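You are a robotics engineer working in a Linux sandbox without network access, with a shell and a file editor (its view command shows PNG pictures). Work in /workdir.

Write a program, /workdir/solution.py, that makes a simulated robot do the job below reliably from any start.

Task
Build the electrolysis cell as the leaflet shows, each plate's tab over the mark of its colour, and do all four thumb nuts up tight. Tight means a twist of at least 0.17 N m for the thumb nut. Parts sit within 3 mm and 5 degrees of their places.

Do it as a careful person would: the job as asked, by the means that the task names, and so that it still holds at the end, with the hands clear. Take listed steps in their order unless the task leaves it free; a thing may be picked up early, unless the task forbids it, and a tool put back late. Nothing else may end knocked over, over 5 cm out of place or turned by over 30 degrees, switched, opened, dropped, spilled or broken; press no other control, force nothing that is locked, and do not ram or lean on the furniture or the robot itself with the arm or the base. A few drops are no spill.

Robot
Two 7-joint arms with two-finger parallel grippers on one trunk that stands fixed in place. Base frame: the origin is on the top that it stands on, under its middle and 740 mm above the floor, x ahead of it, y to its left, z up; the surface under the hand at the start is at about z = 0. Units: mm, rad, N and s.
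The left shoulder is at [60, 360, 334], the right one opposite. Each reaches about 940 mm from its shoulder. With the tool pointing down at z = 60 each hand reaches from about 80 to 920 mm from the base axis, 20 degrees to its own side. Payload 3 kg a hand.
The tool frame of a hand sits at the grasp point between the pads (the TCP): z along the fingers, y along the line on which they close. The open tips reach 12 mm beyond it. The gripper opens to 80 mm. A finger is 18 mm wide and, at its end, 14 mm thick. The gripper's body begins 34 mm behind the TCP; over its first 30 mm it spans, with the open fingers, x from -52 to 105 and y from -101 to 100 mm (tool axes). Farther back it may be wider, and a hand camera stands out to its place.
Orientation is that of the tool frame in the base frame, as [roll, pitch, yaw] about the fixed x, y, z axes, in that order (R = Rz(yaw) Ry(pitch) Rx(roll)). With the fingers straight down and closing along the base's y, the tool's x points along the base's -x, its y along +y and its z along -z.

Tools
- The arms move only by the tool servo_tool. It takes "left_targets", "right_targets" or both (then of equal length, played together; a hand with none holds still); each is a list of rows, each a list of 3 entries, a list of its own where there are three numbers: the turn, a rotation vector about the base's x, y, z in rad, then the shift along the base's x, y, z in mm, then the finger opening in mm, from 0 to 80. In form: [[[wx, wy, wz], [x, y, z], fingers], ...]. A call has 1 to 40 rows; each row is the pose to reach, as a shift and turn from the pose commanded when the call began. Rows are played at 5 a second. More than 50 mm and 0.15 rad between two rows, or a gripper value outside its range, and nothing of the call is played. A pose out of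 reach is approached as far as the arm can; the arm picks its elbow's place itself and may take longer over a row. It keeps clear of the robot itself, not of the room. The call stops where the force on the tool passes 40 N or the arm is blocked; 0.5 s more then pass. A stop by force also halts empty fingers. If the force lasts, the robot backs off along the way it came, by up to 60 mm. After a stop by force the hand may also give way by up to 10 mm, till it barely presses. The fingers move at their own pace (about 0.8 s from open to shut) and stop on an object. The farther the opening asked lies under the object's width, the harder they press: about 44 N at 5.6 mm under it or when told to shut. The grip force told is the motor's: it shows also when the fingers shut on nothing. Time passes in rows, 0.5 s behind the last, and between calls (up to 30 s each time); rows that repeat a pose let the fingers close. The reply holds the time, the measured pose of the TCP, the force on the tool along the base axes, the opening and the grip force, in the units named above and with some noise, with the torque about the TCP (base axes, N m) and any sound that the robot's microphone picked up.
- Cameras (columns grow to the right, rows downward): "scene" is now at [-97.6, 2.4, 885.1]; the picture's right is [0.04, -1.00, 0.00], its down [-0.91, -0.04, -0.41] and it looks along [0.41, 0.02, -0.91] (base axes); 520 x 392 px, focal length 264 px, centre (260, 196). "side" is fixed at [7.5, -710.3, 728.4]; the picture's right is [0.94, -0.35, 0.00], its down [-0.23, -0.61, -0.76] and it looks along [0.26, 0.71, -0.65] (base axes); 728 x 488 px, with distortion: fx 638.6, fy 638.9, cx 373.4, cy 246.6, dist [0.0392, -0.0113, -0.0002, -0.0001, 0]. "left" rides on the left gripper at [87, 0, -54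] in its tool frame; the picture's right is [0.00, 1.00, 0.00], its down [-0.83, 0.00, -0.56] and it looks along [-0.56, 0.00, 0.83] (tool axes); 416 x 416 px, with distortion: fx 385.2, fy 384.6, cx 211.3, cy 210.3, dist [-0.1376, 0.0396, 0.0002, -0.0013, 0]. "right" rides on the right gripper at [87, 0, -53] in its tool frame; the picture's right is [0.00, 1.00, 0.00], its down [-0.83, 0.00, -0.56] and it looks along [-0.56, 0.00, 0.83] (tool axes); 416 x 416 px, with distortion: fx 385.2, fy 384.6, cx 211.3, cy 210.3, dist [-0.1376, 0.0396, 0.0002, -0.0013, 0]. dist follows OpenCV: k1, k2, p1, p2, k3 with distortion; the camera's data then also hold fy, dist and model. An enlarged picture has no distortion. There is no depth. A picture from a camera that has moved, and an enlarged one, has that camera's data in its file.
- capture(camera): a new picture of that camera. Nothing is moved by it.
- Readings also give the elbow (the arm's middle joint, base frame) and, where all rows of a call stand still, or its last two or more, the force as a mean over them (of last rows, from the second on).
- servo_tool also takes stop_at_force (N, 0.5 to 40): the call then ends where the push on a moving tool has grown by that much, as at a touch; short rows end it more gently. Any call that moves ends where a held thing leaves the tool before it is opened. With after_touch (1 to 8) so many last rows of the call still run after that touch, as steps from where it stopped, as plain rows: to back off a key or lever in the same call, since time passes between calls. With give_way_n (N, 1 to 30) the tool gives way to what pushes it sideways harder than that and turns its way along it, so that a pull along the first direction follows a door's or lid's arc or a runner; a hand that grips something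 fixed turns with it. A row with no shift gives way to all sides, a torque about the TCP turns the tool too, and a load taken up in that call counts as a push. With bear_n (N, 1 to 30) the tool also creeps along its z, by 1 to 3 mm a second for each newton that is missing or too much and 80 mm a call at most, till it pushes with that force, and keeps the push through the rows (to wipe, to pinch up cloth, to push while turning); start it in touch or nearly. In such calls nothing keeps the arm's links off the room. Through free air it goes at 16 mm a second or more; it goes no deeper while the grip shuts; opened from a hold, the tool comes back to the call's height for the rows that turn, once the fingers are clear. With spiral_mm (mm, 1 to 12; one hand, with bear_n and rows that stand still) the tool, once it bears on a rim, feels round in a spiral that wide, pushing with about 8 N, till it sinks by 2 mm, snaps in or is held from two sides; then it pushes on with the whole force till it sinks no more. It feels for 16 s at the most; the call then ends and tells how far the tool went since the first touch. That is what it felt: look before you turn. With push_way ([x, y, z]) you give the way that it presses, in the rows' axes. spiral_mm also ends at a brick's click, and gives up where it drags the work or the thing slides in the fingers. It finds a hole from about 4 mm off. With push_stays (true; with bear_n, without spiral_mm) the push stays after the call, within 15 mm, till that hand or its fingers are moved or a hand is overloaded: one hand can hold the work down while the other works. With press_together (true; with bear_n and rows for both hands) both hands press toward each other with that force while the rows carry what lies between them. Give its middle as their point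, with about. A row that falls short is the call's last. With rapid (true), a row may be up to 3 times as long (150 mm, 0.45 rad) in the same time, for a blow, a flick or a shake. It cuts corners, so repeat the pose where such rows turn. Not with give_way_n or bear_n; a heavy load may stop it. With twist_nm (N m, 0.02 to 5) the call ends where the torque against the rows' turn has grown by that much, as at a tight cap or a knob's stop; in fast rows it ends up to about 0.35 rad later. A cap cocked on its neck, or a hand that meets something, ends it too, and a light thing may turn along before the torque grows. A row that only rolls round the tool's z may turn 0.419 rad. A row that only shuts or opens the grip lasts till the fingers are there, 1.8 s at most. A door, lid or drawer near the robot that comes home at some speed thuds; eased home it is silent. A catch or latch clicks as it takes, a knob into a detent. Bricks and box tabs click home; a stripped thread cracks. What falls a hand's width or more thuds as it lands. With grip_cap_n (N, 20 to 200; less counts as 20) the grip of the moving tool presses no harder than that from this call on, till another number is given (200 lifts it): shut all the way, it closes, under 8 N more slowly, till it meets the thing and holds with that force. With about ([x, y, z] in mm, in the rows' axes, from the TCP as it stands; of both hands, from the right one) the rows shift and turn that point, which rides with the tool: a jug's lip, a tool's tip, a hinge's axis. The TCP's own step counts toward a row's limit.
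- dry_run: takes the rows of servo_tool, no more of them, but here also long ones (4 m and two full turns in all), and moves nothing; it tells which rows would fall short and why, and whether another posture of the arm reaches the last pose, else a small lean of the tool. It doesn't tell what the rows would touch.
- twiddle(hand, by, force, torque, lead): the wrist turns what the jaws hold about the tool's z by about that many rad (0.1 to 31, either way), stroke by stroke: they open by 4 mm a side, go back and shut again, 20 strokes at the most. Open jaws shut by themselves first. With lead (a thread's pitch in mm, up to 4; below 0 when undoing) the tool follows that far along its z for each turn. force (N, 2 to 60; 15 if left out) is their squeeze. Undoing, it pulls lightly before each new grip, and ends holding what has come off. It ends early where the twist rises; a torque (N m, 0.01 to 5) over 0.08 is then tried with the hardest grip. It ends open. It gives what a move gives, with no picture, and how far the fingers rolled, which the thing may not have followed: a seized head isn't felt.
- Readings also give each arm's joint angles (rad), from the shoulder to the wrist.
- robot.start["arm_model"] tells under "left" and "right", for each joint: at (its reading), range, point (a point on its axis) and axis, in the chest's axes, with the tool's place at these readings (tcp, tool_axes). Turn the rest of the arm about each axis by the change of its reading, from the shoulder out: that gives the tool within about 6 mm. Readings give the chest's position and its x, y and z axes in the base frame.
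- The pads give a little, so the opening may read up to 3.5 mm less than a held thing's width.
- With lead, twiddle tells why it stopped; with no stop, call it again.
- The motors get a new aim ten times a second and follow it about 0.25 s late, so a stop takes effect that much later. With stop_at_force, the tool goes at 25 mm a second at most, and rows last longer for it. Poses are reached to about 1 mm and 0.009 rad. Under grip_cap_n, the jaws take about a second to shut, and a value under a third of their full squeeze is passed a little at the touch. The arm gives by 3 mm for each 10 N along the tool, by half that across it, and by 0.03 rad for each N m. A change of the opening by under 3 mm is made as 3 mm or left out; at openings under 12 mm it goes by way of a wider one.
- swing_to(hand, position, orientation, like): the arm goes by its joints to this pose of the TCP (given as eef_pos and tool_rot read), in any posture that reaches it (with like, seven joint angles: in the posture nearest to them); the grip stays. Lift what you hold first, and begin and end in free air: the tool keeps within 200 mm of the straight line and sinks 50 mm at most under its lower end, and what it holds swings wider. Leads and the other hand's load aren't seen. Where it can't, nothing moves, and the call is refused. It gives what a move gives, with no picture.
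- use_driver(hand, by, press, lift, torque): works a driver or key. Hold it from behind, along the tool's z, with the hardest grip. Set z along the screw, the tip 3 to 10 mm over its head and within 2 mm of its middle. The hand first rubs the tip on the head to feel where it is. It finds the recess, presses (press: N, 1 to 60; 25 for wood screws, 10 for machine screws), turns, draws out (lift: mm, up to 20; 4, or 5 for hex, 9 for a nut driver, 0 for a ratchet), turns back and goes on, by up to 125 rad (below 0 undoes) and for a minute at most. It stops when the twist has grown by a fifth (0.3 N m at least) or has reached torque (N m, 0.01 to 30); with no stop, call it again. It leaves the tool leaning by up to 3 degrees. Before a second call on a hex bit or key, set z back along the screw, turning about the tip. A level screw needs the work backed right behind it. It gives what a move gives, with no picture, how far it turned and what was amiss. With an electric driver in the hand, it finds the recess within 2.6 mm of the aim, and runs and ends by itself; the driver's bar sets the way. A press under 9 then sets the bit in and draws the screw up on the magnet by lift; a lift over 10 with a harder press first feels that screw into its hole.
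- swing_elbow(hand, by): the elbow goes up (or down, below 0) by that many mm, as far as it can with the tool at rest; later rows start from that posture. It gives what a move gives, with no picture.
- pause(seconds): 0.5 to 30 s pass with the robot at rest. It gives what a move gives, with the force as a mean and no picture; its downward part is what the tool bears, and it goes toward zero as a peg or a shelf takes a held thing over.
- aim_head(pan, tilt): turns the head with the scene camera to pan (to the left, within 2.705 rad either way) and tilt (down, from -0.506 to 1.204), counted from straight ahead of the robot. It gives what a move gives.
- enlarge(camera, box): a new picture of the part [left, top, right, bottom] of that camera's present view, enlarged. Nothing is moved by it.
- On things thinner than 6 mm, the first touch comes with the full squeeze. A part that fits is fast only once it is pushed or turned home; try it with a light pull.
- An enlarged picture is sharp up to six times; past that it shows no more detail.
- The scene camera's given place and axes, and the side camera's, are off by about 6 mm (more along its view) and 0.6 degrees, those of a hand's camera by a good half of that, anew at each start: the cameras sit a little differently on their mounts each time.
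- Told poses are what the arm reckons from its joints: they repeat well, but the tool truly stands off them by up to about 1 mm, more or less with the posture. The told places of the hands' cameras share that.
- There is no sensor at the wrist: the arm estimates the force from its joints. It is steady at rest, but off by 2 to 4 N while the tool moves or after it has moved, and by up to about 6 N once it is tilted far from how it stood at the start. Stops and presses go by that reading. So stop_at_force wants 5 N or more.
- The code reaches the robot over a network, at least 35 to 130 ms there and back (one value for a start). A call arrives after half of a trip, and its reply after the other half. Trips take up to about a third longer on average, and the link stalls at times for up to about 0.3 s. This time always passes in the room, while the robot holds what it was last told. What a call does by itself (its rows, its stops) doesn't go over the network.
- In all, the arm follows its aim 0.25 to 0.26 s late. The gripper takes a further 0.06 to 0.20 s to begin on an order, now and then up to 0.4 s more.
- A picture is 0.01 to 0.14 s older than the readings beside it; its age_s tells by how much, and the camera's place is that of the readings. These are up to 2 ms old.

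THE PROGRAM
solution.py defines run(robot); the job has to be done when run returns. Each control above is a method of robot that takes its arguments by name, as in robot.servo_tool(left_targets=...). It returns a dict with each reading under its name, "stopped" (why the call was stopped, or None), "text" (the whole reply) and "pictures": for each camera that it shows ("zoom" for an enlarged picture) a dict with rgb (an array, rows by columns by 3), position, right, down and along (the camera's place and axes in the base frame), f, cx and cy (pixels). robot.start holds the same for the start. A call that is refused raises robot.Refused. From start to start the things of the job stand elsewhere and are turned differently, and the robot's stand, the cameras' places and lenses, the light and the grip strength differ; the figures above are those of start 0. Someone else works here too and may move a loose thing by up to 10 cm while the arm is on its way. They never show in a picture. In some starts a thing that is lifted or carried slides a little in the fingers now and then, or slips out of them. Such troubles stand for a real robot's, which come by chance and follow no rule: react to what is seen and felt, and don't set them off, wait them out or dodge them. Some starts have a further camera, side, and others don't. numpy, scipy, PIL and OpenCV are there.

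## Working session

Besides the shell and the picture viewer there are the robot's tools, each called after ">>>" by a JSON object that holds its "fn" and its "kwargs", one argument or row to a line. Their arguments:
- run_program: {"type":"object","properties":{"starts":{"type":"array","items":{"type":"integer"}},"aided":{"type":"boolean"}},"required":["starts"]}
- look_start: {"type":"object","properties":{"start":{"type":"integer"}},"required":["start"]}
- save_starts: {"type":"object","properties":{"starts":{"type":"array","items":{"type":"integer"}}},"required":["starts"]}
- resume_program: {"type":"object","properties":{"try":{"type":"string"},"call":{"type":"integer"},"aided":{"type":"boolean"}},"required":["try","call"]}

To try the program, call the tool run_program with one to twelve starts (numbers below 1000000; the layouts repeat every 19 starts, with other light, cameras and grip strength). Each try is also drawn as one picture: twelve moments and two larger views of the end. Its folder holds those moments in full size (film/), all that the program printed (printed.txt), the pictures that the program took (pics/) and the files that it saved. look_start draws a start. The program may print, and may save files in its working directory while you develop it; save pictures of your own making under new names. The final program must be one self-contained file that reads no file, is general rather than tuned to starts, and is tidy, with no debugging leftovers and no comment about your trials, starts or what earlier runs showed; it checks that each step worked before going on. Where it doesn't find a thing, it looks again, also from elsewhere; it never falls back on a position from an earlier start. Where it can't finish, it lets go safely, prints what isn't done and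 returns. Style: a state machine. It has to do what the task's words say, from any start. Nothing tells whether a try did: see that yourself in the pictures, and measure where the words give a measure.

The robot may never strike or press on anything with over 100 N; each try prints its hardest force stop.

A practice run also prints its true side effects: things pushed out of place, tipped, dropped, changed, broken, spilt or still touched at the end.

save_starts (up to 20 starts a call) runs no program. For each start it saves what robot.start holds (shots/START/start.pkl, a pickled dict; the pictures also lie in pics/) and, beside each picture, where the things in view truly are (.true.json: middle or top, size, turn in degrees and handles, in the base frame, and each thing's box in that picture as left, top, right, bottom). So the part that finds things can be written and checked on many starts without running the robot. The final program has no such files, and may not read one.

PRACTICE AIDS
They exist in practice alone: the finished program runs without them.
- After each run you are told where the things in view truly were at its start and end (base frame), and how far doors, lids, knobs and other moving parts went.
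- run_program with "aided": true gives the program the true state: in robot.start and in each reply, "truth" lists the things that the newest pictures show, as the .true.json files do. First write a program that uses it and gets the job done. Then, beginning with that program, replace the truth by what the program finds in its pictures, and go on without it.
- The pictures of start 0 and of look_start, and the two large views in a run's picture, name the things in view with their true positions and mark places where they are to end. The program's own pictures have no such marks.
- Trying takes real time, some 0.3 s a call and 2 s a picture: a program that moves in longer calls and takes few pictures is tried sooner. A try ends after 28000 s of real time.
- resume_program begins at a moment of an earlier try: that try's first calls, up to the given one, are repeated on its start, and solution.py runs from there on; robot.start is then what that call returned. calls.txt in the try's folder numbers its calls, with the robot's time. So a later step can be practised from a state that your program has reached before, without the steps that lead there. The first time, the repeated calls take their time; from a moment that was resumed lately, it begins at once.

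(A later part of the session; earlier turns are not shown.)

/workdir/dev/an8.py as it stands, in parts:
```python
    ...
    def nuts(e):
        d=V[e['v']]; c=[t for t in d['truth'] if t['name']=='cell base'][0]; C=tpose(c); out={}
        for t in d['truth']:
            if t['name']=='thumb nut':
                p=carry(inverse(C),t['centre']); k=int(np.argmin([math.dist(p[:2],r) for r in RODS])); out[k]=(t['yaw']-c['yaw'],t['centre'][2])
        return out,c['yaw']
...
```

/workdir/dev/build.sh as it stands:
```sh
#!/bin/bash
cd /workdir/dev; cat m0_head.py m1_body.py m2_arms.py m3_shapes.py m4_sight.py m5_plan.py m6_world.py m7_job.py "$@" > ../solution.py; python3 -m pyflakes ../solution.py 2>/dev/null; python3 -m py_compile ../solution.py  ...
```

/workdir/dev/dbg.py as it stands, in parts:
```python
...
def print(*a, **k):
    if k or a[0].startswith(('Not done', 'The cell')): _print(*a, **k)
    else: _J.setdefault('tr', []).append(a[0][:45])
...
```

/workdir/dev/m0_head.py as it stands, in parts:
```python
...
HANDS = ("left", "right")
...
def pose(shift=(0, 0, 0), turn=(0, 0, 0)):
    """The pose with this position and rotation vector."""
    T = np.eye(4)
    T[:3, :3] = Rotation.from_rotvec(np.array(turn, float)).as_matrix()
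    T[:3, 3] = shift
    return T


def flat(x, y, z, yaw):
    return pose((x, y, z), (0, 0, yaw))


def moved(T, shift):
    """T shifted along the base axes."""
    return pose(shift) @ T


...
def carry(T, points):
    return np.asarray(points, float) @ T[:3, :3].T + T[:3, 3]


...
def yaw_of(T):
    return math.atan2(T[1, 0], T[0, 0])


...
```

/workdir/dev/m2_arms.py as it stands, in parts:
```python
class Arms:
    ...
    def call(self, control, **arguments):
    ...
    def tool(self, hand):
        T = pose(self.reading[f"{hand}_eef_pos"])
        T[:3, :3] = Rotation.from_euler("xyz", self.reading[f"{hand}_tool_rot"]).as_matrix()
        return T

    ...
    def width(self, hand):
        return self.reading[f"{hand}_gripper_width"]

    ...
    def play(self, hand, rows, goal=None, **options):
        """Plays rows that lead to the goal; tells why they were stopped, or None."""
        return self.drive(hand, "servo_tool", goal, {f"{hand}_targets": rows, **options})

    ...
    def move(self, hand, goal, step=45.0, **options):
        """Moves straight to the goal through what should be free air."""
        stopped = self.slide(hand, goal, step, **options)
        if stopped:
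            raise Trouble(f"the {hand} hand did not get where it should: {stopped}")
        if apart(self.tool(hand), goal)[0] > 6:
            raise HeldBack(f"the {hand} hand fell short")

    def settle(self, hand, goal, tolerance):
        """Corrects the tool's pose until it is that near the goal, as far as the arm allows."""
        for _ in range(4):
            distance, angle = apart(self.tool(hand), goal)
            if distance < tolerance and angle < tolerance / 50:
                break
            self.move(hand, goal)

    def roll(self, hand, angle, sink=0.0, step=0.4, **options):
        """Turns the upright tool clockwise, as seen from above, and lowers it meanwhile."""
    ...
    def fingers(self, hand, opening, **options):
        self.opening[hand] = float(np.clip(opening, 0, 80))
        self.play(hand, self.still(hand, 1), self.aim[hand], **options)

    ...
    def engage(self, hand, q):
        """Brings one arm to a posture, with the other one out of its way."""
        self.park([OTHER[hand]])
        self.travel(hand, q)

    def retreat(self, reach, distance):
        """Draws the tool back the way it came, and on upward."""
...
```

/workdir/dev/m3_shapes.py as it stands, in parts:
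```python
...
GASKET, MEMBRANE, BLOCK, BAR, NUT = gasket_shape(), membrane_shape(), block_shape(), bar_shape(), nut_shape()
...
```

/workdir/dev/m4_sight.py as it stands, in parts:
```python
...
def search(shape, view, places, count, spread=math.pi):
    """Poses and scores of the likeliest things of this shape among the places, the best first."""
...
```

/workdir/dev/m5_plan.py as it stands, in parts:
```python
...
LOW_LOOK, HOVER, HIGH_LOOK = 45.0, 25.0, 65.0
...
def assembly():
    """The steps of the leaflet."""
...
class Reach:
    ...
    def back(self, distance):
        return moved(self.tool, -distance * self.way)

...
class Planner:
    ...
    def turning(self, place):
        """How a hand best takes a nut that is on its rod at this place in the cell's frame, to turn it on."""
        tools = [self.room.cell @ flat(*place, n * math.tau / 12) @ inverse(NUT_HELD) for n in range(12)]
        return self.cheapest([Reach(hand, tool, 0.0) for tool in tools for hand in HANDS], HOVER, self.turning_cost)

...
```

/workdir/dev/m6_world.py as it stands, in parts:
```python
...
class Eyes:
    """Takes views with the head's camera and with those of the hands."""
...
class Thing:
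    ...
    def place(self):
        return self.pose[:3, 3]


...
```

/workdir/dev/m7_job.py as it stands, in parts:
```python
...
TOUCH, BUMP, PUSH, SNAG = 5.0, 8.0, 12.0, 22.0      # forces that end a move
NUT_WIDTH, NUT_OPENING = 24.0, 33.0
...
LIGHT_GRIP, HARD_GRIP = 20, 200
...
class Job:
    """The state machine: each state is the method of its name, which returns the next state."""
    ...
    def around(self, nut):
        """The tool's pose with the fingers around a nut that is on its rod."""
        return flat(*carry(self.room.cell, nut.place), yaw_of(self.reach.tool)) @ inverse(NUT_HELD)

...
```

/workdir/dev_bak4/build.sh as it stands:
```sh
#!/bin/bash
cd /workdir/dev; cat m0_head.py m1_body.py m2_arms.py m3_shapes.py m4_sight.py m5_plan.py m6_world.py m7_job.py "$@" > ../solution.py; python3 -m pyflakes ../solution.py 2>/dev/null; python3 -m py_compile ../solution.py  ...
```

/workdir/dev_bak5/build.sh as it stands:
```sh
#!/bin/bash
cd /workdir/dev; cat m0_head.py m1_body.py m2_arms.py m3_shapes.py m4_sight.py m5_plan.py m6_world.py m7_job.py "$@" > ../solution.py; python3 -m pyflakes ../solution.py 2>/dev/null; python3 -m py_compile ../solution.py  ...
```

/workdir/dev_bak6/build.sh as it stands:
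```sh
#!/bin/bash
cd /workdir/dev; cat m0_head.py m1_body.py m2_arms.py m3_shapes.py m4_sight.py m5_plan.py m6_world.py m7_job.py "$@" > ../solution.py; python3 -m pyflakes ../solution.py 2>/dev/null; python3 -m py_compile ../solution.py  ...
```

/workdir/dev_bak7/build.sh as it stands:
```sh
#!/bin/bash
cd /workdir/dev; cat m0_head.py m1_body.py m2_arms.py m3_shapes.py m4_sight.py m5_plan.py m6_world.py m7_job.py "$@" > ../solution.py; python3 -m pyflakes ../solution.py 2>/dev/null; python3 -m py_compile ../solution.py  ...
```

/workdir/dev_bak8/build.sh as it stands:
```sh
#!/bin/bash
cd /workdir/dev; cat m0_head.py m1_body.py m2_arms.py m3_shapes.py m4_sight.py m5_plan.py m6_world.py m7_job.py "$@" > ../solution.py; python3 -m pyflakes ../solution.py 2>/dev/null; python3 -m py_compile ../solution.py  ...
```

```bash
cd /workdir; python3 - <<'EOF'
import re
for run in ('033_start57','044_start91','044_start77'):
    L=open(f'runs/{run}/log.txt').read().split('\n')
    i0=next(i for i,l in enumerate(L) if l.startswith('TIGHTEN'))
    print(run)
    cur=None; prev=None
    for l in L[i0:]:
        m=re.search(r" w ([\d.]+) g ([\d.]+) .* Mz (-?[\d.]+)",l)
        if "'grip_cap_n': 200" in l: cur=['z%s'%prev]
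        if m:
            prev=m[3]
            if cur is not None and float(m[1])<28: cur.append('%s/%s'%(m[3],m[1][1:]))
        if 'STROKE' in l: print(l.strip()[7:],' '.join(cur or [])); cur=None
EOF
```

```text
033_start57
nut 0 a3.6 twist 0.00 h-0.37 z0.07 0.01/2.3 0.07/1.8 0.06/1.6 -0.01/1.6 0.01/1.6 -0.07/1.6 0.13/1.6 0.18/1.6 -0.11/1.6 0.14/1.6 0.09/1.6 0.18/1.6 0.12/1.6 0.17/1.6 0.12/1.6 -0.04/1.6 -0.18/1.6 0.03/1.6 0.18/1.6 0.06/1.6 0.03/1.6 0.08/1.6 0.03/1.6 0.19/1.6 0.31/1.6 0.13/1.6 -0.01/1.6 -0.05/1.6 -0.07/1.6
nut 1 a3.6 twist 0.00 h-0.37 z0.05 0.07/2.3 0.21/1.8 -0.05/1.8 0.27/1.8 -0.01/1.8 0.03/1.8 0.01/1.8 0.13/1.8 0.17/1.8 -0.13/1.8 -0.02/1.8 0.15/1.8 0.13/1.8 -0.08/1.8 0.19/1.8 0.08/1.8 -0.01/1.8 0.19/1.8 0.21/1.8 0.08/1.8 0.14/1.8 -0.02/1.8 0.01/1.8 -0.01/1.8 0.08/1.8 0.07/1.8 0.03/1.8 -0.01/1.8 0.13/1.8
nut 2 a3.6 twist 0.00 h-0.37 z0.32 0.33/2.8 0.1/2.8 0.08/2.8 0.1/2.8 0.02/2.8 0.0/2.8 -0.02/2.8 -0.01/2.8 0.08/2.8 0.08/2.8 0.44/2.8 -0.02/2.8 0.09/2.8 0.2/2.8 0.01/2.8 0.11/2.8 0.15/2.8 0.08/2.8 0.05/2.8 0.04/2.8 0.04/2.8 -0.02/2.8 0.02/2.8 0.05/2.8 -0.03/2.8 0.13/2.8 0.0/2.8 0.07/2.8 0.01/2.8
nut 3 a3.6 twist 0.00 h-0.37 z0.0 0.08/2.8 0.1/2.8 0.01/2.8 0.09/2.8 0.28/2.8 0.03/2.8 0.09/2.8 -0.05/2.8 0.19/2.8 0.06/2.8 0.03/2.8 0.07/2.8 0.06/2.8 0.06/2.8 -0.07/2.8 0.04/2.8 0.3/2.8 0.1/2.8 0.05/2.8 0.11/2.8 0.12/2.8 0.02/2.8 0.13/2.8 0.17/2.8 0.04/2.8 0.06/2.6 0.03/2.6 0.1/2.6 0.11/2.6
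nut 0 a3.6 twist 0.00 h-0.50 z0.09 0.05/3.1 0.2/3.1 0.24/3.1 0.0/3.1 0.17/3.1 -0.05/3.1 -0.02/3.1 0.08/3.1 -0.02/3.1 0.11/3.1 -0.04/3.1 0.07/3.1 0.09/3.1 0.04/3.1 0.07/3.1 0.0/3.1 0.02/3.1 0.24/3.1 0.01/3.1 0.06/3.1 0.06/2.8 -0.05/1.9 0.25/1.8 0.01/1.8 0.13/1.8 0.16/1.8 0.11/1.8 0.33/1.8 0.15/1.6
nut 1 a3.6 twist 1.00 h-0.50 z0.09 0.09/3.1 0.07/3.1 0.23/3.1 0.16/3.1 0.18/3.1 -0.01/3.1 0.02/3.1 0.07/3.1 0.19/3.1 0.12/3.1 0.39/3.1 0.12/3.3 0.02/3.0 -0.14/2.3 0.17/1.8 0.22/1.8 0.23/1.8 0.08/1.8 0.18/1.8 0.44/1.8 0.1/1.8 0.06/1.8 0.27/1.8 0.3/1.8 0.45/1.8 0.41/1.8 0.61/1.8 0.24/2.3 0.16/3.0
nut 2 a3.6 twist 0.00 h-0.50 z0.05 0.05/3.0 0.06/3.0 0.15/3.0 0.07/3.0 0.01/3.0 0.01/3.0 0.11/3.0 0.04/3.0 0.22/3.0 -0.08/3.0 -0.1/3.0 0.26/3.0 -0.1/3.0 0.11/3.0 0.16/3.0 0.12/2.4 0.03/1.8 0.19/1.8 0.02/1.8 -0.05/1.8 0.15/1.8 0.29/1.8 0.28/1.8 0.33/1.8 0.24/1.8 0.33/1.8 0.13/1.8 0.06/1.8 -0.01/1.8
nut 3 a3.5 twist 1.00 h-0.50 z0.15 0.17/3.0 0.03/3.0 0.07/3.0 0.05/3.0 0.03/3.0 0.05/3.0 0.16/3.0 0.02/3.0 0.01/3.0 0.06/3.0 -0.01/3.0 0.29/3.0 0.09/2.3 -0.02/1.8 -0.19/1.6 -0.04/1.6 0.17/1.6 0.1/1.8 0.19/1.6 0.19/1.8 0.0/1.8 0.25/1.8 0.3/1.8 0.34/1.8 0.37/1.8 0.35/1.8 0.34/1.8 0.08/2.6
nut 0 a1.9 twist 1.00 h-0.50 z-0.05 -0.01/3.1 0.05/3.1 -0.08/3.1 0.15/3.1 0.0/3.1 0.11/3.1 0.1/2.4 0.24/1.8 0.27/1.8 0.24/1.8 0.42/1.8 0.55/1.8 0.33/1.8 0.34/1.8 0.28/2.4 0.27/3.1
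nut 1 a0.9 twist 1.00 h-0.50 z0.01 0.0/3.0 0.02/2.3 0.27/1.8 0.38/1.8 0.41/1.8 0.53/1.8 0.39/2.3 0.25/3.0
nut 2 a1.4 twist 1.00 h-0.50 z-0.01 0.01/3.1 0.26/3.1 0.09/2.8 0.03/2.1 0.16/1.8 0.28/1.8 0.16/1.8 0.36/1.8 0.31/1.8 0.28/1.8 0.15/2.6 0.34/3.1
nut 3 a1.2 twist 1.00 h-0.50 z-0.09 -0.08/2.6 -0.04/1.8 0.18/1.8 0.25/1.8 0.23/1.8 0.25/1.8 0.37/1.8 0.15/1.8 0.26/2.6 0.17/3.1
nut 0 a0.9 twist 1.00 h-0.50 z-0.01 -0.1/2.3 0.13/1.8 0.34/1.8 0.22/1.8 0.15/1.8 0.37/1.8 0.22/2.6 0.26/3.1
nut 1 a0.4 twist 1.00 h-0.50 z0.07 0.13/2.3 0.1/2.8 0.09/3.1 0.11/3.3
nut 2 a0.5 twist 1.00 h-0.50 z-0.06 0.08/3.1 0.21/2.8 -0.14/2.1 0.42/1.9 0.1/2.8
044_start91
nut 0 a3.6 twist 0.00 h-0.37 z0.0 0.01/2.4 0.13/2.4 0.03/2.1 -0.05/1.8 -0.05/1.8 -0.07/1.8 -0.06/1.8 -0.02/1.8 0.0/1.8 -0.12/1.8 -0.06/1.8 -0.07/1.8 -0.06/1.8 0.01/1.8 -0.05/1.8 -0.05/1.8 0.04/1.8 0.01/1.8 -0.07/1.8 -0.05/1.8 -0.07/1.8 0.09/1.8 -0.01/1.8 -0.02/1.8 -0.04/1.8 -0.11/1.8 -0.01/1.8 -0.03/1.8 -0.12/1.8
nut 1 a3.6 twist 0.00 h-0.37 z0.18 0.19/2.7 0.07/2.7 0.14/2.7 0.09/2.7 0.1/2.7 0.07/2.7 -0.01/2.7 -0.06/2.7 -0.04/2.7 0.05/2.7 0.16/2.7 0.1/2.7 0.11/2.7 0.09/2.7 0.03/2.7 0.06/2.7 0.04/2.7 0.06/2.7 0.07/2.7 0.05/2.7 -0.01/2.7 0.0/2.7 -0.13/2.7 -0.08/2.7 0.06/2.7 0.12/2.7 0.03/2.7 -0.11/2.7 -0.13/2.7
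nut 2 a3.6 twist 0.00 h-0.37 z-0.04 -0.05/2.7 -0.1/2.7 -0.16/2.7 -0.1/2.7 -0.12/2.7 0.01/2.7 0.01/2.7 0.03/2.7 -0.06/2.7 -0.08/2.7 -0.04/2.7 -0.22/2.7 -0.06/2.7 -0.08/2.7 -0.06/2.7 -0.14/2.7 -0.19/2.7 -0.07/2.7 -0.02/2.7 0.01/2.7 0.02/2.7 -0.03/2.7 -0.15/2.7 -0.03/2.7 -0.06/2.7 -0.19/1.8 -0.13/1.8 -0.13/1.8 0.03/1.8
nut 3 a3.6 twist 0.00 h-0.37 z-0.19 -0.19/3.0 -0.14/3.0 -0.1/3.0 -0.12/3.0 -0.09/3.0 0.04/3.0 0.0/3.0 -0.07/3.0 -0.04/3.0 -0.09/3.0 -0.04/3.0 -0.07/3.0 -0.17/3.0 -0.08/3.0 -0.08/3.0 -0.03/3.0 -0.1/3.0 0.06/3.0 0.09/3.0 0.09/3.0 0.01/3.0 -0.09/3.0 -0.02/3.0 -0.04/3.0 -0.04/3.0 -0.09/3.0 -0.23/3.0 -0.12/3.0 -0.17/3.0
nut 0 a1.8 twist 1.00 h-0.50 z-0.03 -0.04/3.0 0.12/3.0 0.13/3.0 0.04/3.0 0.04/3.0 0.08/3.0 0.13/3.0 -0.03/3.0 -0.16/2.4 -0.03/1.8 0.12/1.8 0.09/1.8 0.25/1.8 0.16/1.8 0.13/2.7
nut 1 a1.8 twist 1.00 h-0.50 z-0.02 -0.08/3.0 -0.13/3.0 -0.13/3.0 -0.14/2.4 0.17/1.8 0.05/1.8 0.1/1.8 0.15/1.8 0.1/1.8 0.03/1.8 0.03/1.8 0.14/1.8 0.27/1.8 0.08/2.1 0.18/3.0
nut 2 a1.8 twist 1.00 h-0.50 z0.01 -0.02/3.0 0.02/3.0 0.15/3.0 0.1/3.0 0.13/3.0 0.21/3.0 0.11/3.0 0.11/3.0 0.01/2.7 -0.13/1.8 0.14/1.8 0.16/1.8 0.2/1.8 0.15/2.1 0.2/3.0
nut 3 a1.5 twist 1.00 h-0.50 z-0.09 -0.11/1.8 -0.16/1.8 -0.01/1.8 -0.17/1.8 -0.02/1.8 -0.08/1.8 -0.05/1.8 0.04/1.8 -0.14/1.8 0.14/1.8 0.02/1.8 -0.03/2.4 0.06/3.0
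nut 0 a0.3 twist 1.00 h-0.50 z0.05 -0.05/1.8 0.28/2.1 0.13/2.7
nut 1 a0.3 twist 1.00 h-0.50 z0.06 -0.05/1.8 0.28/2.4 0.1/3.0
nut 2 a0.3 twist 1.00 h-0.50 z0.01 -0.04/1.8 0.21/2.4 0.08/3.0
nut 3 a0.8 twist 1.00 h-0.50 z-0.05 0.0/3.0 -0.02/3.0 -0.04/3.0 -0.15/2.4 -0.01/1.8 0.26/2.4 0.16/3.0
044_start77
nut 0 a3.6 twist 0.00 h-0.37 z-0.14 -0.09/2.0 -0.02/1.2 -0.07/1.2 -0.1/1.2 -0.01/1.2 0.0/1.2 -0.02/1.2 0.04/1.2 0.03/1.2 0.19/1.2 -0.07/1.2 0.13/1.2 0.05/1.2 -0.08/1.2 0.1/1.2 0.17/1.2 -0.09/1.2 0.11/1.2 0.12/1.2 0.07/1.2 -0.04/1.2 0.01/1.2 -0.15/1.2 -0.06/1.2 0.02/1.2 0.05/1.2 -0.16/1.2 0.12/1.2 0.07/1.2
nut 1 a3.6 twist 0.00 h-0.37 z0.01 -0.01/2.4 0.12/2.4 0.11/2.4 0.15/2.4 0.0/2.4 -0.12/2.4 -0.01/2.4 -0.07/2.4 0.19/2.4 0.03/2.4 0.03/2.4 0.04/2.4 -0.12/2.4 0.01/2.4 0.08/2.4 -0.14/2.4 0.05/2.4 0.08/2.4 -0.02/2.4 0.05/2.4 0.1/2.4 -0.09/2.4 -0.02/2.4 -0.2/2.4 -0.01/2.4 -0.16/2.4 -0.05/2.4 0.17/2.4 0.11/2.4
nut 2 a3.4 twist 0.00 h-0.34 z0.1 0.02/2.0 0.0/1.2 0.12/1.2 -0.02/1.2 -0.1/1.2 0.08/1.2 0.0/1.2 -0.04/1.2 -0.04/1.2 0.04/1.2 0.03/1.2 -0.13/1.2 0.13/1.2 0.11/1.2 0.09/1.2 0.02/1.2 -0.2/1.2 0.04/1.2 0.11/1.2 -0.2/1.2 -0.02/1.2 -0.09/1.2 0.05/1.2 -0.03/1.2 0.03/1.2 0.16/1.2 -0.08/1.2 -0.13/1.2
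nut 3 a3.6 twist 0.00 h-0.37 z-0.09 -0.01/1.2 -0.27/1.2 -0.07/1.2 0.02/1.2 -0.01/1.2 -0.04/1.2 -0.02/1.2 -0.03/1.2 0.02/1.2 -0.07/1.2 -0.06/1.2 0.02/1.2 0.0/1.2 0.05/1.2 -0.03/1.2 0.09/1.2 0.05/1.2 0.3/1.2 -0.02/1.2 0.04/1.2 0.04/1.2 0.06/1.2 -0.07/1.2 0.13/1.2 0.13/1.2 0.0/1.2 -0.12/1.2 0.06/1.2 0.07/1.2
nut 0 a3.6 twist 0.00 h-0.50 z-0.05 0.01/2.8 0.01/2.8 0.05/2.8 -0.1/2.8 -0.09/2.8 0.02/2.8 0.01/2.8 0.05/2.8 -0.08/2.8 0.08/2.8 0.14/2.8 -0.05/2.8 0.07/2.8 0.09/2.8 0.09/2.8 0.04/2.8 0.18/2.8 0.27/2.8 0.22/2.8 -0.01/2.8 0.29/2.8 0.17/2.8 0.18/2.8 0.17/2.8 0.33/2.8 0.26/2.8 0.31/2.8 0.16/2.8 0.0/2.4
nut 1 a3.6 twist 0.00 h-0.50 z-0.11 -0.21/2.8 -0.07/2.8 0.24/2.8 -0.03/2.8 0.26/2.8 0.15/2.8 0.04/2.8 -0.01/2.4 -0.18/1.6 0.23/1.2 -0.1/1.2 0.03/1.2 0.07/1.2 0.1/1.2 0.13/1.2 0.11/1.2 0.15/1.2 0.28/1.2 0.19/1.2 0.29/1.2 0.14/1.2 0.31/1.2 0.36/1.2 0.39/1.2 0.19/1.2 0.27/1.2 0.2/1.2 0.43/1.2 0.42/1.2
nut 2 a3.4 twist 0.00 h-0.50 z-0.03 -0.02/2.4 -0.03/2.4 0.03/2.4 0.27/2.4 -0.03/2.4 0.06/2.4 -0.09/2.4 0.2/2.4 -0.07/2.4 0.1/2.4 0.14/2.4 -0.1/2.4 -0.13/2.4 0.05/2.4 -0.03/2.4 0.08/2.4 0.13/2.4 0.14/2.4 0.12/2.4 0.01/2.4 0.11/2.4 0.05/2.4 -0.09/2.4 -0.14/2.0 -0.07/1.2 -0.1/1.2 -0.01/1.2 0.09/1.2
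nut 3 a3.6 twist 0.00 h-0.50 z0.05 0.03/2.8 -0.02/2.8 0.07/2.8 0.08/2.8 -0.06/2.8 0.08/2.8 -0.07/2.8 0.08/2.8 -0.04/2.8 0.01/2.8 -0.14/2.8 -0.02/2.8 0.14/2.8 -0.1/2.8 0.03/2.8 0.14/2.8 0.11/2.8 -0.08/2.8 0.0/2.8 0.13/2.8 0.04/2.8 0.01/2.8 0.32/2.8 0.13/2.8 -0.01/2.8 0.36/2.8 0.17/2.8 0.19/2.8 0.07/2.8
nut 0 a1.4 twist 1.00 h-0.50 z0.04 0.21/1.6 0.18/1.6 0.16/1.6 0.06/1.6 0.18/1.6 0.47/1.6 0.27/1.6 0.44/1.6 0.48/1.6 0.41/2.0 0.23/2.4 0.1/2.8
nut 1 a0.9 twist 1.00 h-0.50 z0.02 0.07/2.8 -0.15/2.8 0.06/2.4 0.04/1.6 0.31/1.6 0.63/1.2 0.42/1.6 0.29/2.4
nut 2 a3.0 twist 1.00 h-0.50 z0.08 -0.07/2.4 0.18/2.4 -0.06/2.4 0.2/2.4 0.07/2.4 0.01/2.4 0.05/2.4 -0.05/2.4 -0.1/1.6 -0.06/1.2 -0.02/1.2 0.21/1.2 0.15/1.2 0.09/1.2 0.21/1.2 0.25/1.2 0.43/1.2 0.35/1.2 0.57/1.2 0.21/1.2 0.35/1.6 0.23/1.6 0.36/1.6 0.38/1.6 0.54/2.4
nut 3 a1.8 twist 1.00 h-0.50 z0.09 -0.09/1.6 0.42/1.2 0.25/1.2 0.29/1.2 0.31/1.2 0.44/1.2 0.61/1.2 0.49/1.2 0.45/1.2 0.7/1.2 0.3/1.2 0.48/1.2 0.65/1.2 0.69/1.6 0.27/2.4
nut 0 a0.8 twist 1.00 h-0.50 z-0.05 -0.06/2.4 -0.16/1.6 0.14/1.2 -0.04/1.2 0.49/1.2 0.62/2.0 0.21/2.8
nut 1 a0.3 twist 1.00 h-0.50 z0.07 0.12/1.6 0.37/2.4 0.34/2.8
nut 2 a0.8 twist 1.00 h-0.50 z0.04 0.12/2.8 0.07/2.8 -0.03/2.4 -0.09/1.6 0.5/1.6 0.26/2.0 0.15/2.8
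nut 3 a0.4 twist 1.00 h-0.50 z0.13 0.13/1.2 0.58/1.2 0.3/1.6 0.27/2.4
```

```bash
cd /workdir; grep -l twiddle runs/*/calls.txt | head; grep -h "twidd" runs/*/log.txt runs/*/printed.txt 2>/dev/null | head -8 | cut -c1-400
cat > dev/exp_head.py <<'EOF'


class Lab:
    def __init__(self, robot):
        def init(self, arms):
            self.arms = arms
        Eyes.__init__ = init
        self.job = job = Job(robot); self.arms = arms = job.arms; W = job.world
        for h in HANDS: arms.opening[h] = float(arms.width(h))
        truth = arms.call("capture", camera="scene")["truth"]
        base = next(t for t in truth if t["name"] == "cell base")
        job.room.cell = flat(*base["centre"][:2], 0, math.radians(base["yaw"]))
        job.room.leaflet = W.leaflet.pose = flat(615, 0, 133, -math.pi / 2) @ flat(0, -96.5, -133, math.pi / 2)
        W.built = [Thing(s.shape, s.seats[0]) for s in assembly()]; W.loose = []
        self.nuts = [t for t in W.built if t.shape is NUT]
    def pick(self, truth):
        ts = [t for t in truth or [] if t["name"] == "thumb nut" and math.dist(t["centre"][:2], self.place[:2]) < 10]
        return ts[0] if ts else dict(yaw=float("nan"))
    def yaw(self):
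        return self.pick(self.arms.call("capture", camera=self.hand)["truth"])["yaw"]
    def live(self):
        return self.pick(self.arms.reading.get("truth"))["yaw"]
    def Mz(self):
        return self.arms.reading[self.hand + "_moment"][2]
    def twist(self, n, s=0.5):
        return float(np.mean([self.arms.call("pause", seconds=s)[self.hand + "_moment"][2] for _ in range(n)]))
    def goto(self, n, ahead=0.0):
        job, arms, nut = self.job, self.arms, self.nuts[n]
        job.reach = job.planner.turning(nut.place); self.hand = hand = job.hand
        arms.engage(hand, job.reach.high)
        arms.fingers(hand, NUT_OPENING)
        arms.move(hand, job.reach.back(HOVER + 10), step=25)
        self.place = carry(job.room.cell, nut.place)
        t0 = self.pick(arms.call("capture", camera=hand)["truth"])
        goal = job.around(nut); goal[:2, 3] += (np.array(t0["centre"][:2]) - self.place[:2]) / 2
        goal = goal @ flat(0, 0, 0, (yaw_of(goal) - math.radians(t0["yaw"])) % (math.pi / 4) + ahead)
        arms.settle(hand, moved(goal, (0, 0, HOVER - 5)), 1.0)
        arms.move(hand, goal, step=5, stop_at_force=BUMP)
        arms.settle(hand, goal, 0.4)
        self.goal = goal
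        print("NUT", n, t0["centre"], hand, "yaw", t0["yaw"])
    def grip(self):
        self.arms.fingers(self.hand, 0, grip_cap_n=HARD_GRIP)
    def open(self):
        self.arms.fingers(self.hand, NUT_OPENING)
    def leave(self):
        self.open(); self.arms.retreat(self.job.reach, HOVER)
    def row(self):
        return "%.2f/%.1f/%s" % (self.Mz(), self.arms.width(self.hand), self.live())
EOF
cat > dev/exp1.py <<'EOF'


def run(robot):
    L = Lab(robot); arms = L.arms
    L.goto(0); z = L.twist(6); L.grip(); arms.roll(L.hand, 0.05); log = [L.row()]
    for s in [0.5] * 6 + [3] * 6 + [0.5] * 4:
        L.twist(1, s); log.append(L.row())
    print(" creep zero %.2f" % z, " ".join(log), "yaw", L.yaw()); L.open(); print(" zero after %.2f" % L.twist(6), L.yaw())
    for tq in (0.17, 0.3):
        r = arms.call("twiddle", hand=L.hand, by=1.5, force=60, torque=tq, lead=1)
        print(" twiddle", tq, [l for l in r["text"].split("\n") if not l.startswith(("left", "right", "chest", "head", "truth"))], "yaw", L.yaw())
    arms.aim[L.hand] = arms.tool(L.hand); L.leave()

    L.goto(1)
    for step, opt in ((0.4, {}), (0.4, {}), (1.2, dict(rapid=True)), (1.2, dict(rapid=True)), (1.2, dict(rapid=True))):
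        L.grip()
        try: arms.roll(L.hand, 2.4, step=step, **opt)
        except Trouble as e: print(e)
        row = L.row(); L.open(); arms.move(L.hand, L.goal); print(" fast", step, row, "yaw", L.yaw())
    L.leave()

    L.goto(2, ahead=3 * math.pi / 4); z = L.twist(6); L.grip(); log = []
    for _ in range(9):
        arms.roll(L.hand, -math.pi / 12); log.append(L.row())
    print(" undo zero %.2f" % z, " ".join(log), "yaw", L.yaw())
    L.open(); z = L.twist(6); L.grip(); log = []
    for n in range(22):
        arms.roll(L.hand, 0.13); a = L.Mz(); log.append("%.2f,%.2f/%.1f/%s" % (a, L.twist(2), arms.width(L.hand), L.yaw() if n % 3 == 2 else L.live()))
    L.open(); print(" redo zero %.2f %.2f" % (z, L.twist(6)), " ".join(log), "yaw", L.yaw())
    L.leave()
EOF
dev/build.sh exp_head.py exp1.py
```

```text
runs/013_start0/calls.txt
runs/014_start0/calls.txt
runs/020_start12/calls.txt
runs/020_start6/calls.txt
runs/023_start3/calls.txt
runs/023_start4/calls.txt
runs/023_start6/calls.txt
runs/024_start6/calls.txt
  #320 388.1 twidd r {'by': 6.3, 'lead': 1, 'force': 15, 'torque': 0.07} [346.3 -12.7  77.6] y157 t1 w 35.7 F [-3.2, -0.9, -1.4] Mz -0.2 the twist at the wrist rose to the torque asked for ['fingers rolled: 0.0', 'strokes: 2']
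  #347 465.2 twidd l {'by': 6.3, 'lead': 1, 'force': 15, 'torque': 0.07} [386.1  38.6  76.8] y-63 t1 w 38.9 F [0.6, 0.7, 0.1] Mz -0.03 the twist at the wrist rose to the torque asked for ['fingers rolled: 0.14', 'strokes: 2']
  #418 629.1 twidd l {'by': np.float64(29.120212885510718), 'lead': 1, 'force': 15, 'torque': 0.15} [204.  -35.2  88.4] y-120 t0 w 35.6 F [0.5, 0.5, 1.3] Mz -0.11  ['fingers rolled: 19.897', 'strokes: 7']
  #436 669.5 twidd l {'by': np.float64(7.100709280809856), 'lead': 1, 'force': 15, 'torque': 0.15} [202.5 -33.5  89.5] y-105 t0 w 36.7 F [-0.9, 1.0, 2.1] Mz -0.02  ['fingers rolled: 7.103', 'strokes: 3']
  #492 808.2 twidd l {'by': np.float64(27.88570566440182), 'lead': 1, 'force': 15, 'torque': 0.15} [ 154.6 -115.4   90.5] y-128 t0 w 36.7 F [-0.1, 0.2, 1.1] Mz 0.03  ['fingers rolled: 20.071', 'strokes: 7']
  #510 847.5 twidd l {'by': np.float64(5.91441645818909), 'lead': 1, 'force': 15, 'torque': 0.15} [ 153.8 -115.5   86.9] y-36 t0 w 36.1 F [-2.4, 1.6, 0.6] Mz 0.06  ['fingers rolled: 5.917', 'strokes: 3']
  #558 974.8 twidd l {'by': np.float64(25.921484860189786), 'lead': 1, 'force': 15, 'torque': 0.15} [ 206.9 -113.8   88.9] y-128 t1 w 34.6 F [-1.8, 0.7, 0.9] Mz 0.01  ['fingers rolled: 20.071', 'strokes: 7']
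  #576 1016.2 twidd l {'by': np.float64(7.137542401886748), 'lead': 1, 'force': 15, 'torque': 0.15} [ 206.3 -113.8   87.4] y-107 t0 w 36.1 F [-0.4, 0.0, 1.4] Mz 0.11  ['fingers rolled: 7.138', 'strokes: 3']
2548 ../solution.py
```

>>> {"fn": "resume_program", "kwargs": {
  "try": "049_start200",
  "call": 1118,
  "aided": true
}}

```text
start 200: the program ran to its end; ended at 1692 s after 202 calls; force stops 0; side effects: none; picture: runs/053_start200/film.png
truly, at the start (base frame, mm): cell base middle [200.0, 37.0, 40.0], turned 8.0 degrees; cell gasket middle [267.0, 345.0, 20.0], turned -98.0 degrees; anode plate middle [366.0, 207.0, 20.0], turned -74.0 degrees; membrane frame middle [366.0, 343.0, 20.0], turned -99.0 degrees; cathode plate middle [265.0, 193.0, 20.0], turned -90.0 degrees; cell gasket middle [468.0, 192.0, 20.0], turned -88.0 degrees; top cell block middle [161.0, -217.0, 9.0], turned -27.0 degrees; clamp bar middle [399.0, -193.0, 18.0], turned -85.0 degrees; clamp bar middle [432.0, -237.0, 15.0], turned -93.0 degrees; thumb nut middle [468.0, -27.0, 8.0], turned 45.0 degrees; thumb nut middle [356.0, -384.0, 8.0], turned 20.0 degrees; thumb nut middle [320.0, 29.0, 8.0], turned 148.0 degrees; thumb nut middle [411.0, 2.0, 8.0], turned -5.0 degrees; leaflet middle [629.0, 0.0, 133.0], turned -90.0 degrees
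truly, at the end (base frame, mm): cell base middle [200.0, 34.0, 40.0], turned 7.0 degrees; cell gasket middle [200.0, 33.0, 44.0], turned -173.0 degrees; anode plate middle [188.0, 32.0, 34.0], turned 8.0 degrees; membrane frame middle [200.0, 34.0, 38.0], turned -173.0 degrees; cathode plate middle [211.0, 35.0, 41.0], turned 7.0 degrees; cell gasket middle [200.0, 33.0, 31.0], turned 7.0 degrees; top cell block middle [200.0, 34.0, 55.0], turned 7.0 degrees; clamp bar middle [175.0, 30.0, 68.0], turned 7.0 degrees; clamp bar middle [225.0, 36.0, 68.0], turned 7.0 degrees; thumb nut middle [179.0, -9.0, 79.0], turned -130.0 degrees; thumb nut middle [231.0, -3.0, 79.0], turned -33.0 degrees; thumb nut middle [169.0, 70.0, 79.0], turned 169.0 degrees; thumb nut middle [221.0, 77.0, 79.0], turned 119.0 degrees; leaflet middle [629.0, 0.0, 133.0], turned -90.0 degrees
NUT 0 [221.0, 78.0, 79.0] right yaw 121.0
 creep zero -0.14 0.19/21.4/121.0 0.07/21.4/121.0 0.00/21.4/120.0 0.05/21.4/120.0 -0.01/21.4/120.0 0.00/21.4/120.0 -0.01/21.4/120.0 -0.01/21.4/120.0 -0.03/21.4/120.0 0.02/21.4/120.0 -0.02/21.4/120.0 0.00/21.4/120.0 0.03/21.4/120.0 0.07/21.4/120.0 -0.03/21.4/120.0 0.02/21.4/120.0 0.02/21.4/120.0 yaw 120.0
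 zero after -0.10 120.0
 twiddle 0.17 ['clock: 1528.0', 'fingers rolled: 0.0', 'strokes: 2', 'stopped: the twist at the wrist rose to the torque asked for'] yaw 119.0
 twiddle 0.3 ['clock: 1536.0', 'fingers rolled: 1.501', 'strokes: 2'] yaw 119.0
NUT 1 [180.0, -8.0, 79.0] right yaw -129.0
 fast 0.4 -0.07/21.4/-130.0 yaw -130.0
 fast 0.4 -0.08/21.4/-130.0 yaw -130.0
servo_tool was refused: row 1 steps farther than a row can; nothing moved
 fast 1.2 0.00/21.4/-130.0 yaw -130.0
servo_tool was refused: row 1 steps farther than a row can; nothing moved
 fast 1.2 -0.17/21.4/-130.0 yaw -130.0
servo_tool was refused: row 1 steps farther than a row can; nothing moved
 fast 1.2 -0.07/21.4/-130.0 yaw -130.0
NUT 2 [231.0, -3.0, 79.0] right yaw -34.0
 undo zero -0.01 -0.28/21.4/-20.0 -0.11/21.4/-5.0 -0.09/21.4/10.0 0.04/21.4/25.0 -0.08/21.4/40.0 -0.05/21.4/55.0 -0.03/21.4/70.0 0.01/21.4/85.0 0.01/21.4/100.0 yaw 100.0
 redo zero -0.04 -0.05 -0.04,-0.10/21.4/93.0 0.06,0.03/21.4/85.0 -0.14,-0.16/21.4/78.0 -0.02,-0.07/21.4/70.0 -0.03,-0.07/21.4/63.0 -0.03,-0.08/21.4/56.0 0.02,-0.03/21.4/48.0 -0.02,-0.07/21.4/41.0 -0.04,-0.04/21.4/34.0 -0.06,-0.08/21.4/26.0 -0.02,-0.04/21.4/19.0 -0.12,-0.08/21.4/11.0 -0.04,-0.10/21.4/4.0 0.05,-0.03/21.4/-3.0 -0.09,-0.14/21.4/-11.0 -0.06,-0.04/21.4/-18.0 0.15,0.06/21.4/-25.0 0.23,0.06/21.4/-31.0 0.09,0.04/22.2/-32.0 0.09,0.03/22.6/-33.0 0.03,-0.01/23.0/-33.0 -0.06,-0.09/22.6/-33.0 yaw -33.0
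```

```bash
cd /workdir; cat >> dev/exp_head.py <<'EOF'
    def square(self, ahead=0.0):
        """Opens, and puts the jaws on the nut's flats near the first pose."""
        self.open()
        off = (yaw_of(self.goal) - math.radians(self.live()) + math.pi / 8) % (math.pi / 4) - math.pi / 8
        goal = self.goal @ flat(0, 0, 0, off + ahead)
        self.arms.move(self.hand, goal); self.arms.settle(self.hand, goal, 0.4)
    def undo(self, angle):
        self.square(math.pi / 4); self.grip(); self.arms.roll(self.hand, -angle, step=0.14)
    def as_program(self):
        self.square(); self.grip(); least = 99
        for _ in range(14):
            self.arms.roll(self.hand, 0.13); least = min(least, self.arms.width(self.hand))
            if self.arms.width(self.hand) > least + 0.85: break
    def pattern(self, angles, **o):
        a = self.arms; goal = a.aim[self.hand] @ flat(0, 0, 0, angles[-1])
        return a.play(self.hand, [[[0, 0, -float(x)], [0, 0, 0], 0] for x in angles], goal, **o)
EOF
cat > dev/exp2.py <<'EOF'


def run(robot):
    L = Lab(robot); arms = L.arms
    L.goto(1); L.yaw(); n = np.arange(1, 41)
    for name, angles in (("slow.02", 0.02 * n[:15]), ("slow.005", 0.005 * n), ("steps", 0.015 * ((n + 2) // 3)),
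                         ("dither", 0.004 * n + 0.04 * (n % 4 < 2) - 0.04), ("hammer", 0.005 * n - 0.1 * (n % 4 >= 2))):
        L.undo(0.4); u = L.live(); L.as_program(); log = [u, L.live()]
        for _ in range(2):
            L.square(); L.grip(); L.pattern(angles); log.append(L.row())
        print(" ", name, log)
    for level in (0.17, 0.21, 0.25, 0.3):
        L.square(); L.grip(); s = L.pattern(0.02 * n[:12], twist_nm=level); print("  level", level, L.row(), s)
    L.leave()
    L.goto(2); L.yaw()
    for _ in range(3):
        L.undo(0.7); L.square(); z = L.twist(4); L.grip(); log = []
        for _ in range(17):
            arms.roll(L.hand, 0.05); log.append(L.row())
            if arms.width(L.hand) > 22.3: break
        print("  curve zero %.2f" % z, " ".join(log))
    L.leave()
EOF
dev/build.sh exp_head.py exp2.py
```

```text
2556 ../solution.py
```

>>> {"fn": "resume_program", "kwargs": {
  "try": "049_start200",
  "call": 1118,
  "aided": true
}}

```text
start 200: the program ran to its end; ended at 1841 s after 330 calls; force stops 0; side effects: none; picture: runs/054_start200/film.png
truly, at the start (base frame, mm): cell base middle [200.0, 37.0, 40.0], turned 8.0 degrees; cell gasket middle [267.0, 345.0, 20.0], turned -98.0 degrees; anode plate middle [366.0, 207.0, 20.0], turned -74.0 degrees; membrane frame middle [366.0, 343.0, 20.0], turned -99.0 degrees; cathode plate middle [265.0, 193.0, 20.0], turned -90.0 degrees; cell gasket middle [468.0, 192.0, 20.0], turned -88.0 degrees; top cell block middle [161.0, -217.0, 9.0], turned -27.0 degrees; clamp bar middle [399.0, -193.0, 18.0], turned -85.0 degrees; clamp bar middle [432.0, -237.0, 15.0], turned -93.0 degrees; thumb nut middle [468.0, -27.0, 8.0], turned 45.0 degrees; thumb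 nut middle [356.0, -384.0, 8.0], turned 20.0 degrees; thumb nut middle [320.0, 29.0, 8.0], turned 148.0 degrees; thumb nut middle [411.0, 2.0, 8.0], turned -5.0 degrees; leaflet middle [629.0, 0.0, 133.0], turned -90.0 degrees
truly, at the end (base frame, mm): cell base middle [200.0, 33.0, 40.0], turned 8.0 degrees; cell gasket middle [199.0, 33.0, 44.0], turned -173.0 degrees; anode plate middle [188.0, 31.0, 34.0], turned 8.0 degrees; membrane frame middle [199.0, 33.0, 38.0], turned -173.0 degrees; cathode plate middle [211.0, 34.0, 41.0], turned 8.0 degrees; cell gasket middle [200.0, 33.0, 31.0], turned 7.0 degrees; top cell block middle [199.0, 33.0, 55.0], turned 8.0 degrees; clamp bar middle [175.0, 29.0, 68.0], turned 8.0 degrees; clamp bar middle [225.0, 36.0, 68.0], turned 8.0 degrees; thumb nut middle [179.0, -10.0, 79.0], turned -126.0 degrees; thumb nut middle [231.0, -3.0, 79.0], turned -32.0 degrees; thumb nut middle [168.0, 69.0, 79.0], turned 169.0 degrees; thumb nut middle [220.0, 76.0, 79.0], turned 121.0 degrees; leaflet middle [629.0, 0.0, 133.0], turned -90.0 degrees
NUT 1 [180.0, -8.0, 79.0] right yaw -129.0
  slow.02 [-108.0, -124.0, '0.24/23.0/-125.0', '0.09/23.0/-126.0']
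  slow.005 [-105.0, -124.0, '0.20/22.2/-127.0', '0.15/22.6/-129.0']
  steps [-108.0, -120.0, '0.13/22.2/-126.0', '0.16/22.6/-128.0']
  dither [-107.0, -127.0, '0.29/22.2/-128.0', '0.18/22.2/-129.0']
  hammer [-108.0, -124.0, '0.16/22.2/-127.0', '0.08/22.6/-126.0']
  level 0.17 0.00/21.4/-126.0 stopped in row 3 (right hand): the torque grew by the amount asked; the commanded pose is now the measured one
  level 0.21 -0.02/21.4/-126.0 stopped in row 3 (right hand): the torque grew by the amount asked; the commanded pose is now the measured one
  level 0.25 -0.20/21.4/-126.0 stopped in row 3 (right hand): the torque grew by the amount asked; the commanded pose is now the measured one
  level 0.3 -0.14/21.4/-126.0 stopped in row 3 (right hand): the torque grew by the amount asked; the commanded pose is now the measured one
NUT 2 [230.0, -3.0, 79.0] right yaw -34.0
  curve zero 0.01 -0.12/21.4/1.0 -0.08/21.4/-1.0 0.02/21.4/-4.0 0.01/21.4/-7.0 0.00/21.4/-9.0 0.04/21.4/-12.0 -0.02/21.4/-15.0 0.04/21.4/-18.0 0.04/21.4/-20.0 0.06/21.4/-23.0 0.09/21.4/-26.0 0.15/21.4/-28.0 0.17/21.4/-31.0 0.38/21.4/-33.0 0.17/21.8/-33.0 0.14/22.2/-33.0 0.12/22.6/-33.0
  curve zero -0.05 0.02/21.4/3.0 -0.03/21.4/0.0 -0.03/21.4/-2.0 0.03/21.4/-5.0 0.11/21.4/-8.0 0.01/21.4/-11.0 -0.02/21.4/-14.0 0.10/21.4/-16.0 0.16/21.4/-19.0 0.17/21.4/-21.0 0.17/21.4/-24.0 0.36/21.4/-27.0 0.21/21.4/-29.0 0.19/21.8/-31.0 0.16/22.2/-31.0 0.03/22.2/-31.0 0.12/22.6/-32.0
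  curve zero -0.04 0.02/21.4/4.0 0.00/21.4/2.0 0.02/21.4/-1.0 0.04/21.4/-4.0 0.00/21.4/-7.0 -0.06/21.4/-10.0 0.00/21.4/-12.0 0.06/21.4/-15.0 0.02/21.4/-18.0 0.17/21.4/-21.0 0.16/21.4/-23.0 0.18/21.4/-25.0 0.18/21.4/-28.0 0.18/21.4/-31.0 0.12/21.8/-31.0 0.10/22.2/-31.0 0.10/22.6/-32.0
```

```bash
cd /workdir; cat > dev/exp3.py <<'EOF'


def run(robot):
    L = Lab(robot); arms = L.arms; n = np.arange(1, 41)
    def calls(step):
        for _ in range(int(0.26 / step)):
            arms.roll(L.hand, step)
            if arms.width(L.hand) > 22.0: break
    for nut, name, act in ((1, "slow.005", lambda: L.pattern(0.005 * n)),
                           (3, "calls.012", lambda: calls(0.012)),
                           (0, "rows .02 per 1 s", lambda: L.pattern(0.02 * ((n + 4) // 5))),
                           (2, "calls.03", lambda: calls(0.03))):
        L.goto(nut); log = [L.yaw()]
        for _ in range(4):
            L.square(-0.02); L.grip(); act(); log.append(L.row())
        print(" ", name, log)
        log = []
        for _ in range(3):
            L.square(); z = L.twist(2); L.grip(); arms.roll(L.hand, 0.06); log.append("%.2f %s" % (L.Mz() - z, L.live()))
        print("   probe", log)
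        L.leave()
EOF
dev/build.sh exp_head.py exp3.py
```

```text
2555 ../solution.py
```

>>> {"fn": "resume_program", "kwargs": {
  "try": "049_start200",
  "call": 1118,
  "aided": true
}}

```text
start 200: the program ran to its end; ended at 1837 s after 347 calls; force stops 0; side effects: none; picture: runs/055_start200/film.png
truly, at the start (base frame, mm): cell base middle [200.0, 37.0, 40.0], turned 8.0 degrees; cell gasket middle [267.0, 345.0, 20.0], turned -98.0 degrees; anode plate middle [366.0, 207.0, 20.0], turned -74.0 degrees; membrane frame middle [366.0, 343.0, 20.0], turned -99.0 degrees; cathode plate middle [265.0, 193.0, 20.0], turned -90.0 degrees; cell gasket middle [468.0, 192.0, 20.0], turned -88.0 degrees; top cell block middle [161.0, -217.0, 9.0], turned -27.0 degrees; clamp bar middle [399.0, -193.0, 18.0], turned -85.0 degrees; clamp bar middle [432.0, -237.0, 15.0], turned -93.0 degrees; thumb nut middle [468.0, -27.0, 8.0], turned 45.0 degrees; thumb nut middle [356.0, -384.0, 8.0], turned 20.0 degrees; thumb nut middle [320.0, 29.0, 8.0], turned 148.0 degrees; thumb nut middle [411.0, 2.0, 8.0], turned -5.0 degrees; leaflet middle [629.0, 0.0, 133.0], turned -90.0 degrees
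truly, at the end (base frame, mm): cell base middle [200.0, 34.0, 40.0], turned 8.0 degrees; cell gasket middle [200.0, 34.0, 44.0], turned -173.0 degrees; anode plate middle [189.0, 32.0, 34.0], turned 8.0 degrees; membrane frame middle [200.0, 34.0, 38.0], turned -173.0 degrees; cathode plate middle [211.0, 35.0, 41.0], turned 8.0 degrees; cell gasket middle [200.0, 34.0, 31.0], turned 7.0 degrees; top cell block middle [200.0, 34.0, 55.0], turned 8.0 degrees; clamp bar middle [175.0, 30.0, 68.0], turned 8.0 degrees; clamp bar middle [225.0, 37.0, 68.0], turned 8.0 degrees; thumb nut middle [179.0, -9.0, 79.0], turned -136.0 degrees; thumb nut middle [231.0, -2.0, 79.0], turned -39.0 degrees; thumb nut middle [169.0, 70.0, 79.0], turned 159.0 degrees; thumb nut middle [220.0, 77.0, 79.0], turned 114.0 degrees; leaflet middle [629.0, 0.0, 133.0], turned -90.0 degrees
NUT 1 [180.0, -8.0, 79.0] right yaw -129.0
  slow.005 [-129.0, '0.19/22.2/-131.0', '0.12/22.2/-133.0', '0.13/22.6/-135.0', '0.17/22.6/-136.0']
   probe ['0.21 -136.0', '0.21 -136.0', '0.40 -136.0']
NUT 3 [169.0, 70.0, 79.0] right yaw 169.0
  calls.012 [169.0, '0.11/22.2/166.0', '0.15/22.2/164.0', '0.21/22.2/162.0', '0.16/22.2/160.0']
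   probe ['0.42 160.0', '0.33 160.0', '0.17 159.0']
NUT 0 [220.0, 77.0, 79.0] right yaw 121.0
  rows .02 per 1 s [121.0, '0.19/21.8/119.0', '0.20/22.2/118.0', '-0.01/21.8/116.0', '0.15/22.2/114.0']
   probe ['0.42 114.0', '0.29 114.0', '0.18 114.0']
NUT 2 [231.0, -2.0, 79.0] right yaw -34.0
  calls.03 [-34.0, '0.27/22.2/-35.0', '0.19/22.2/-36.0', '0.09/22.2/-38.0', '0.10/22.2/-39.0']
   probe ['0.24 -39.0', '0.30 -39.0', '0.37 -39.0']
```

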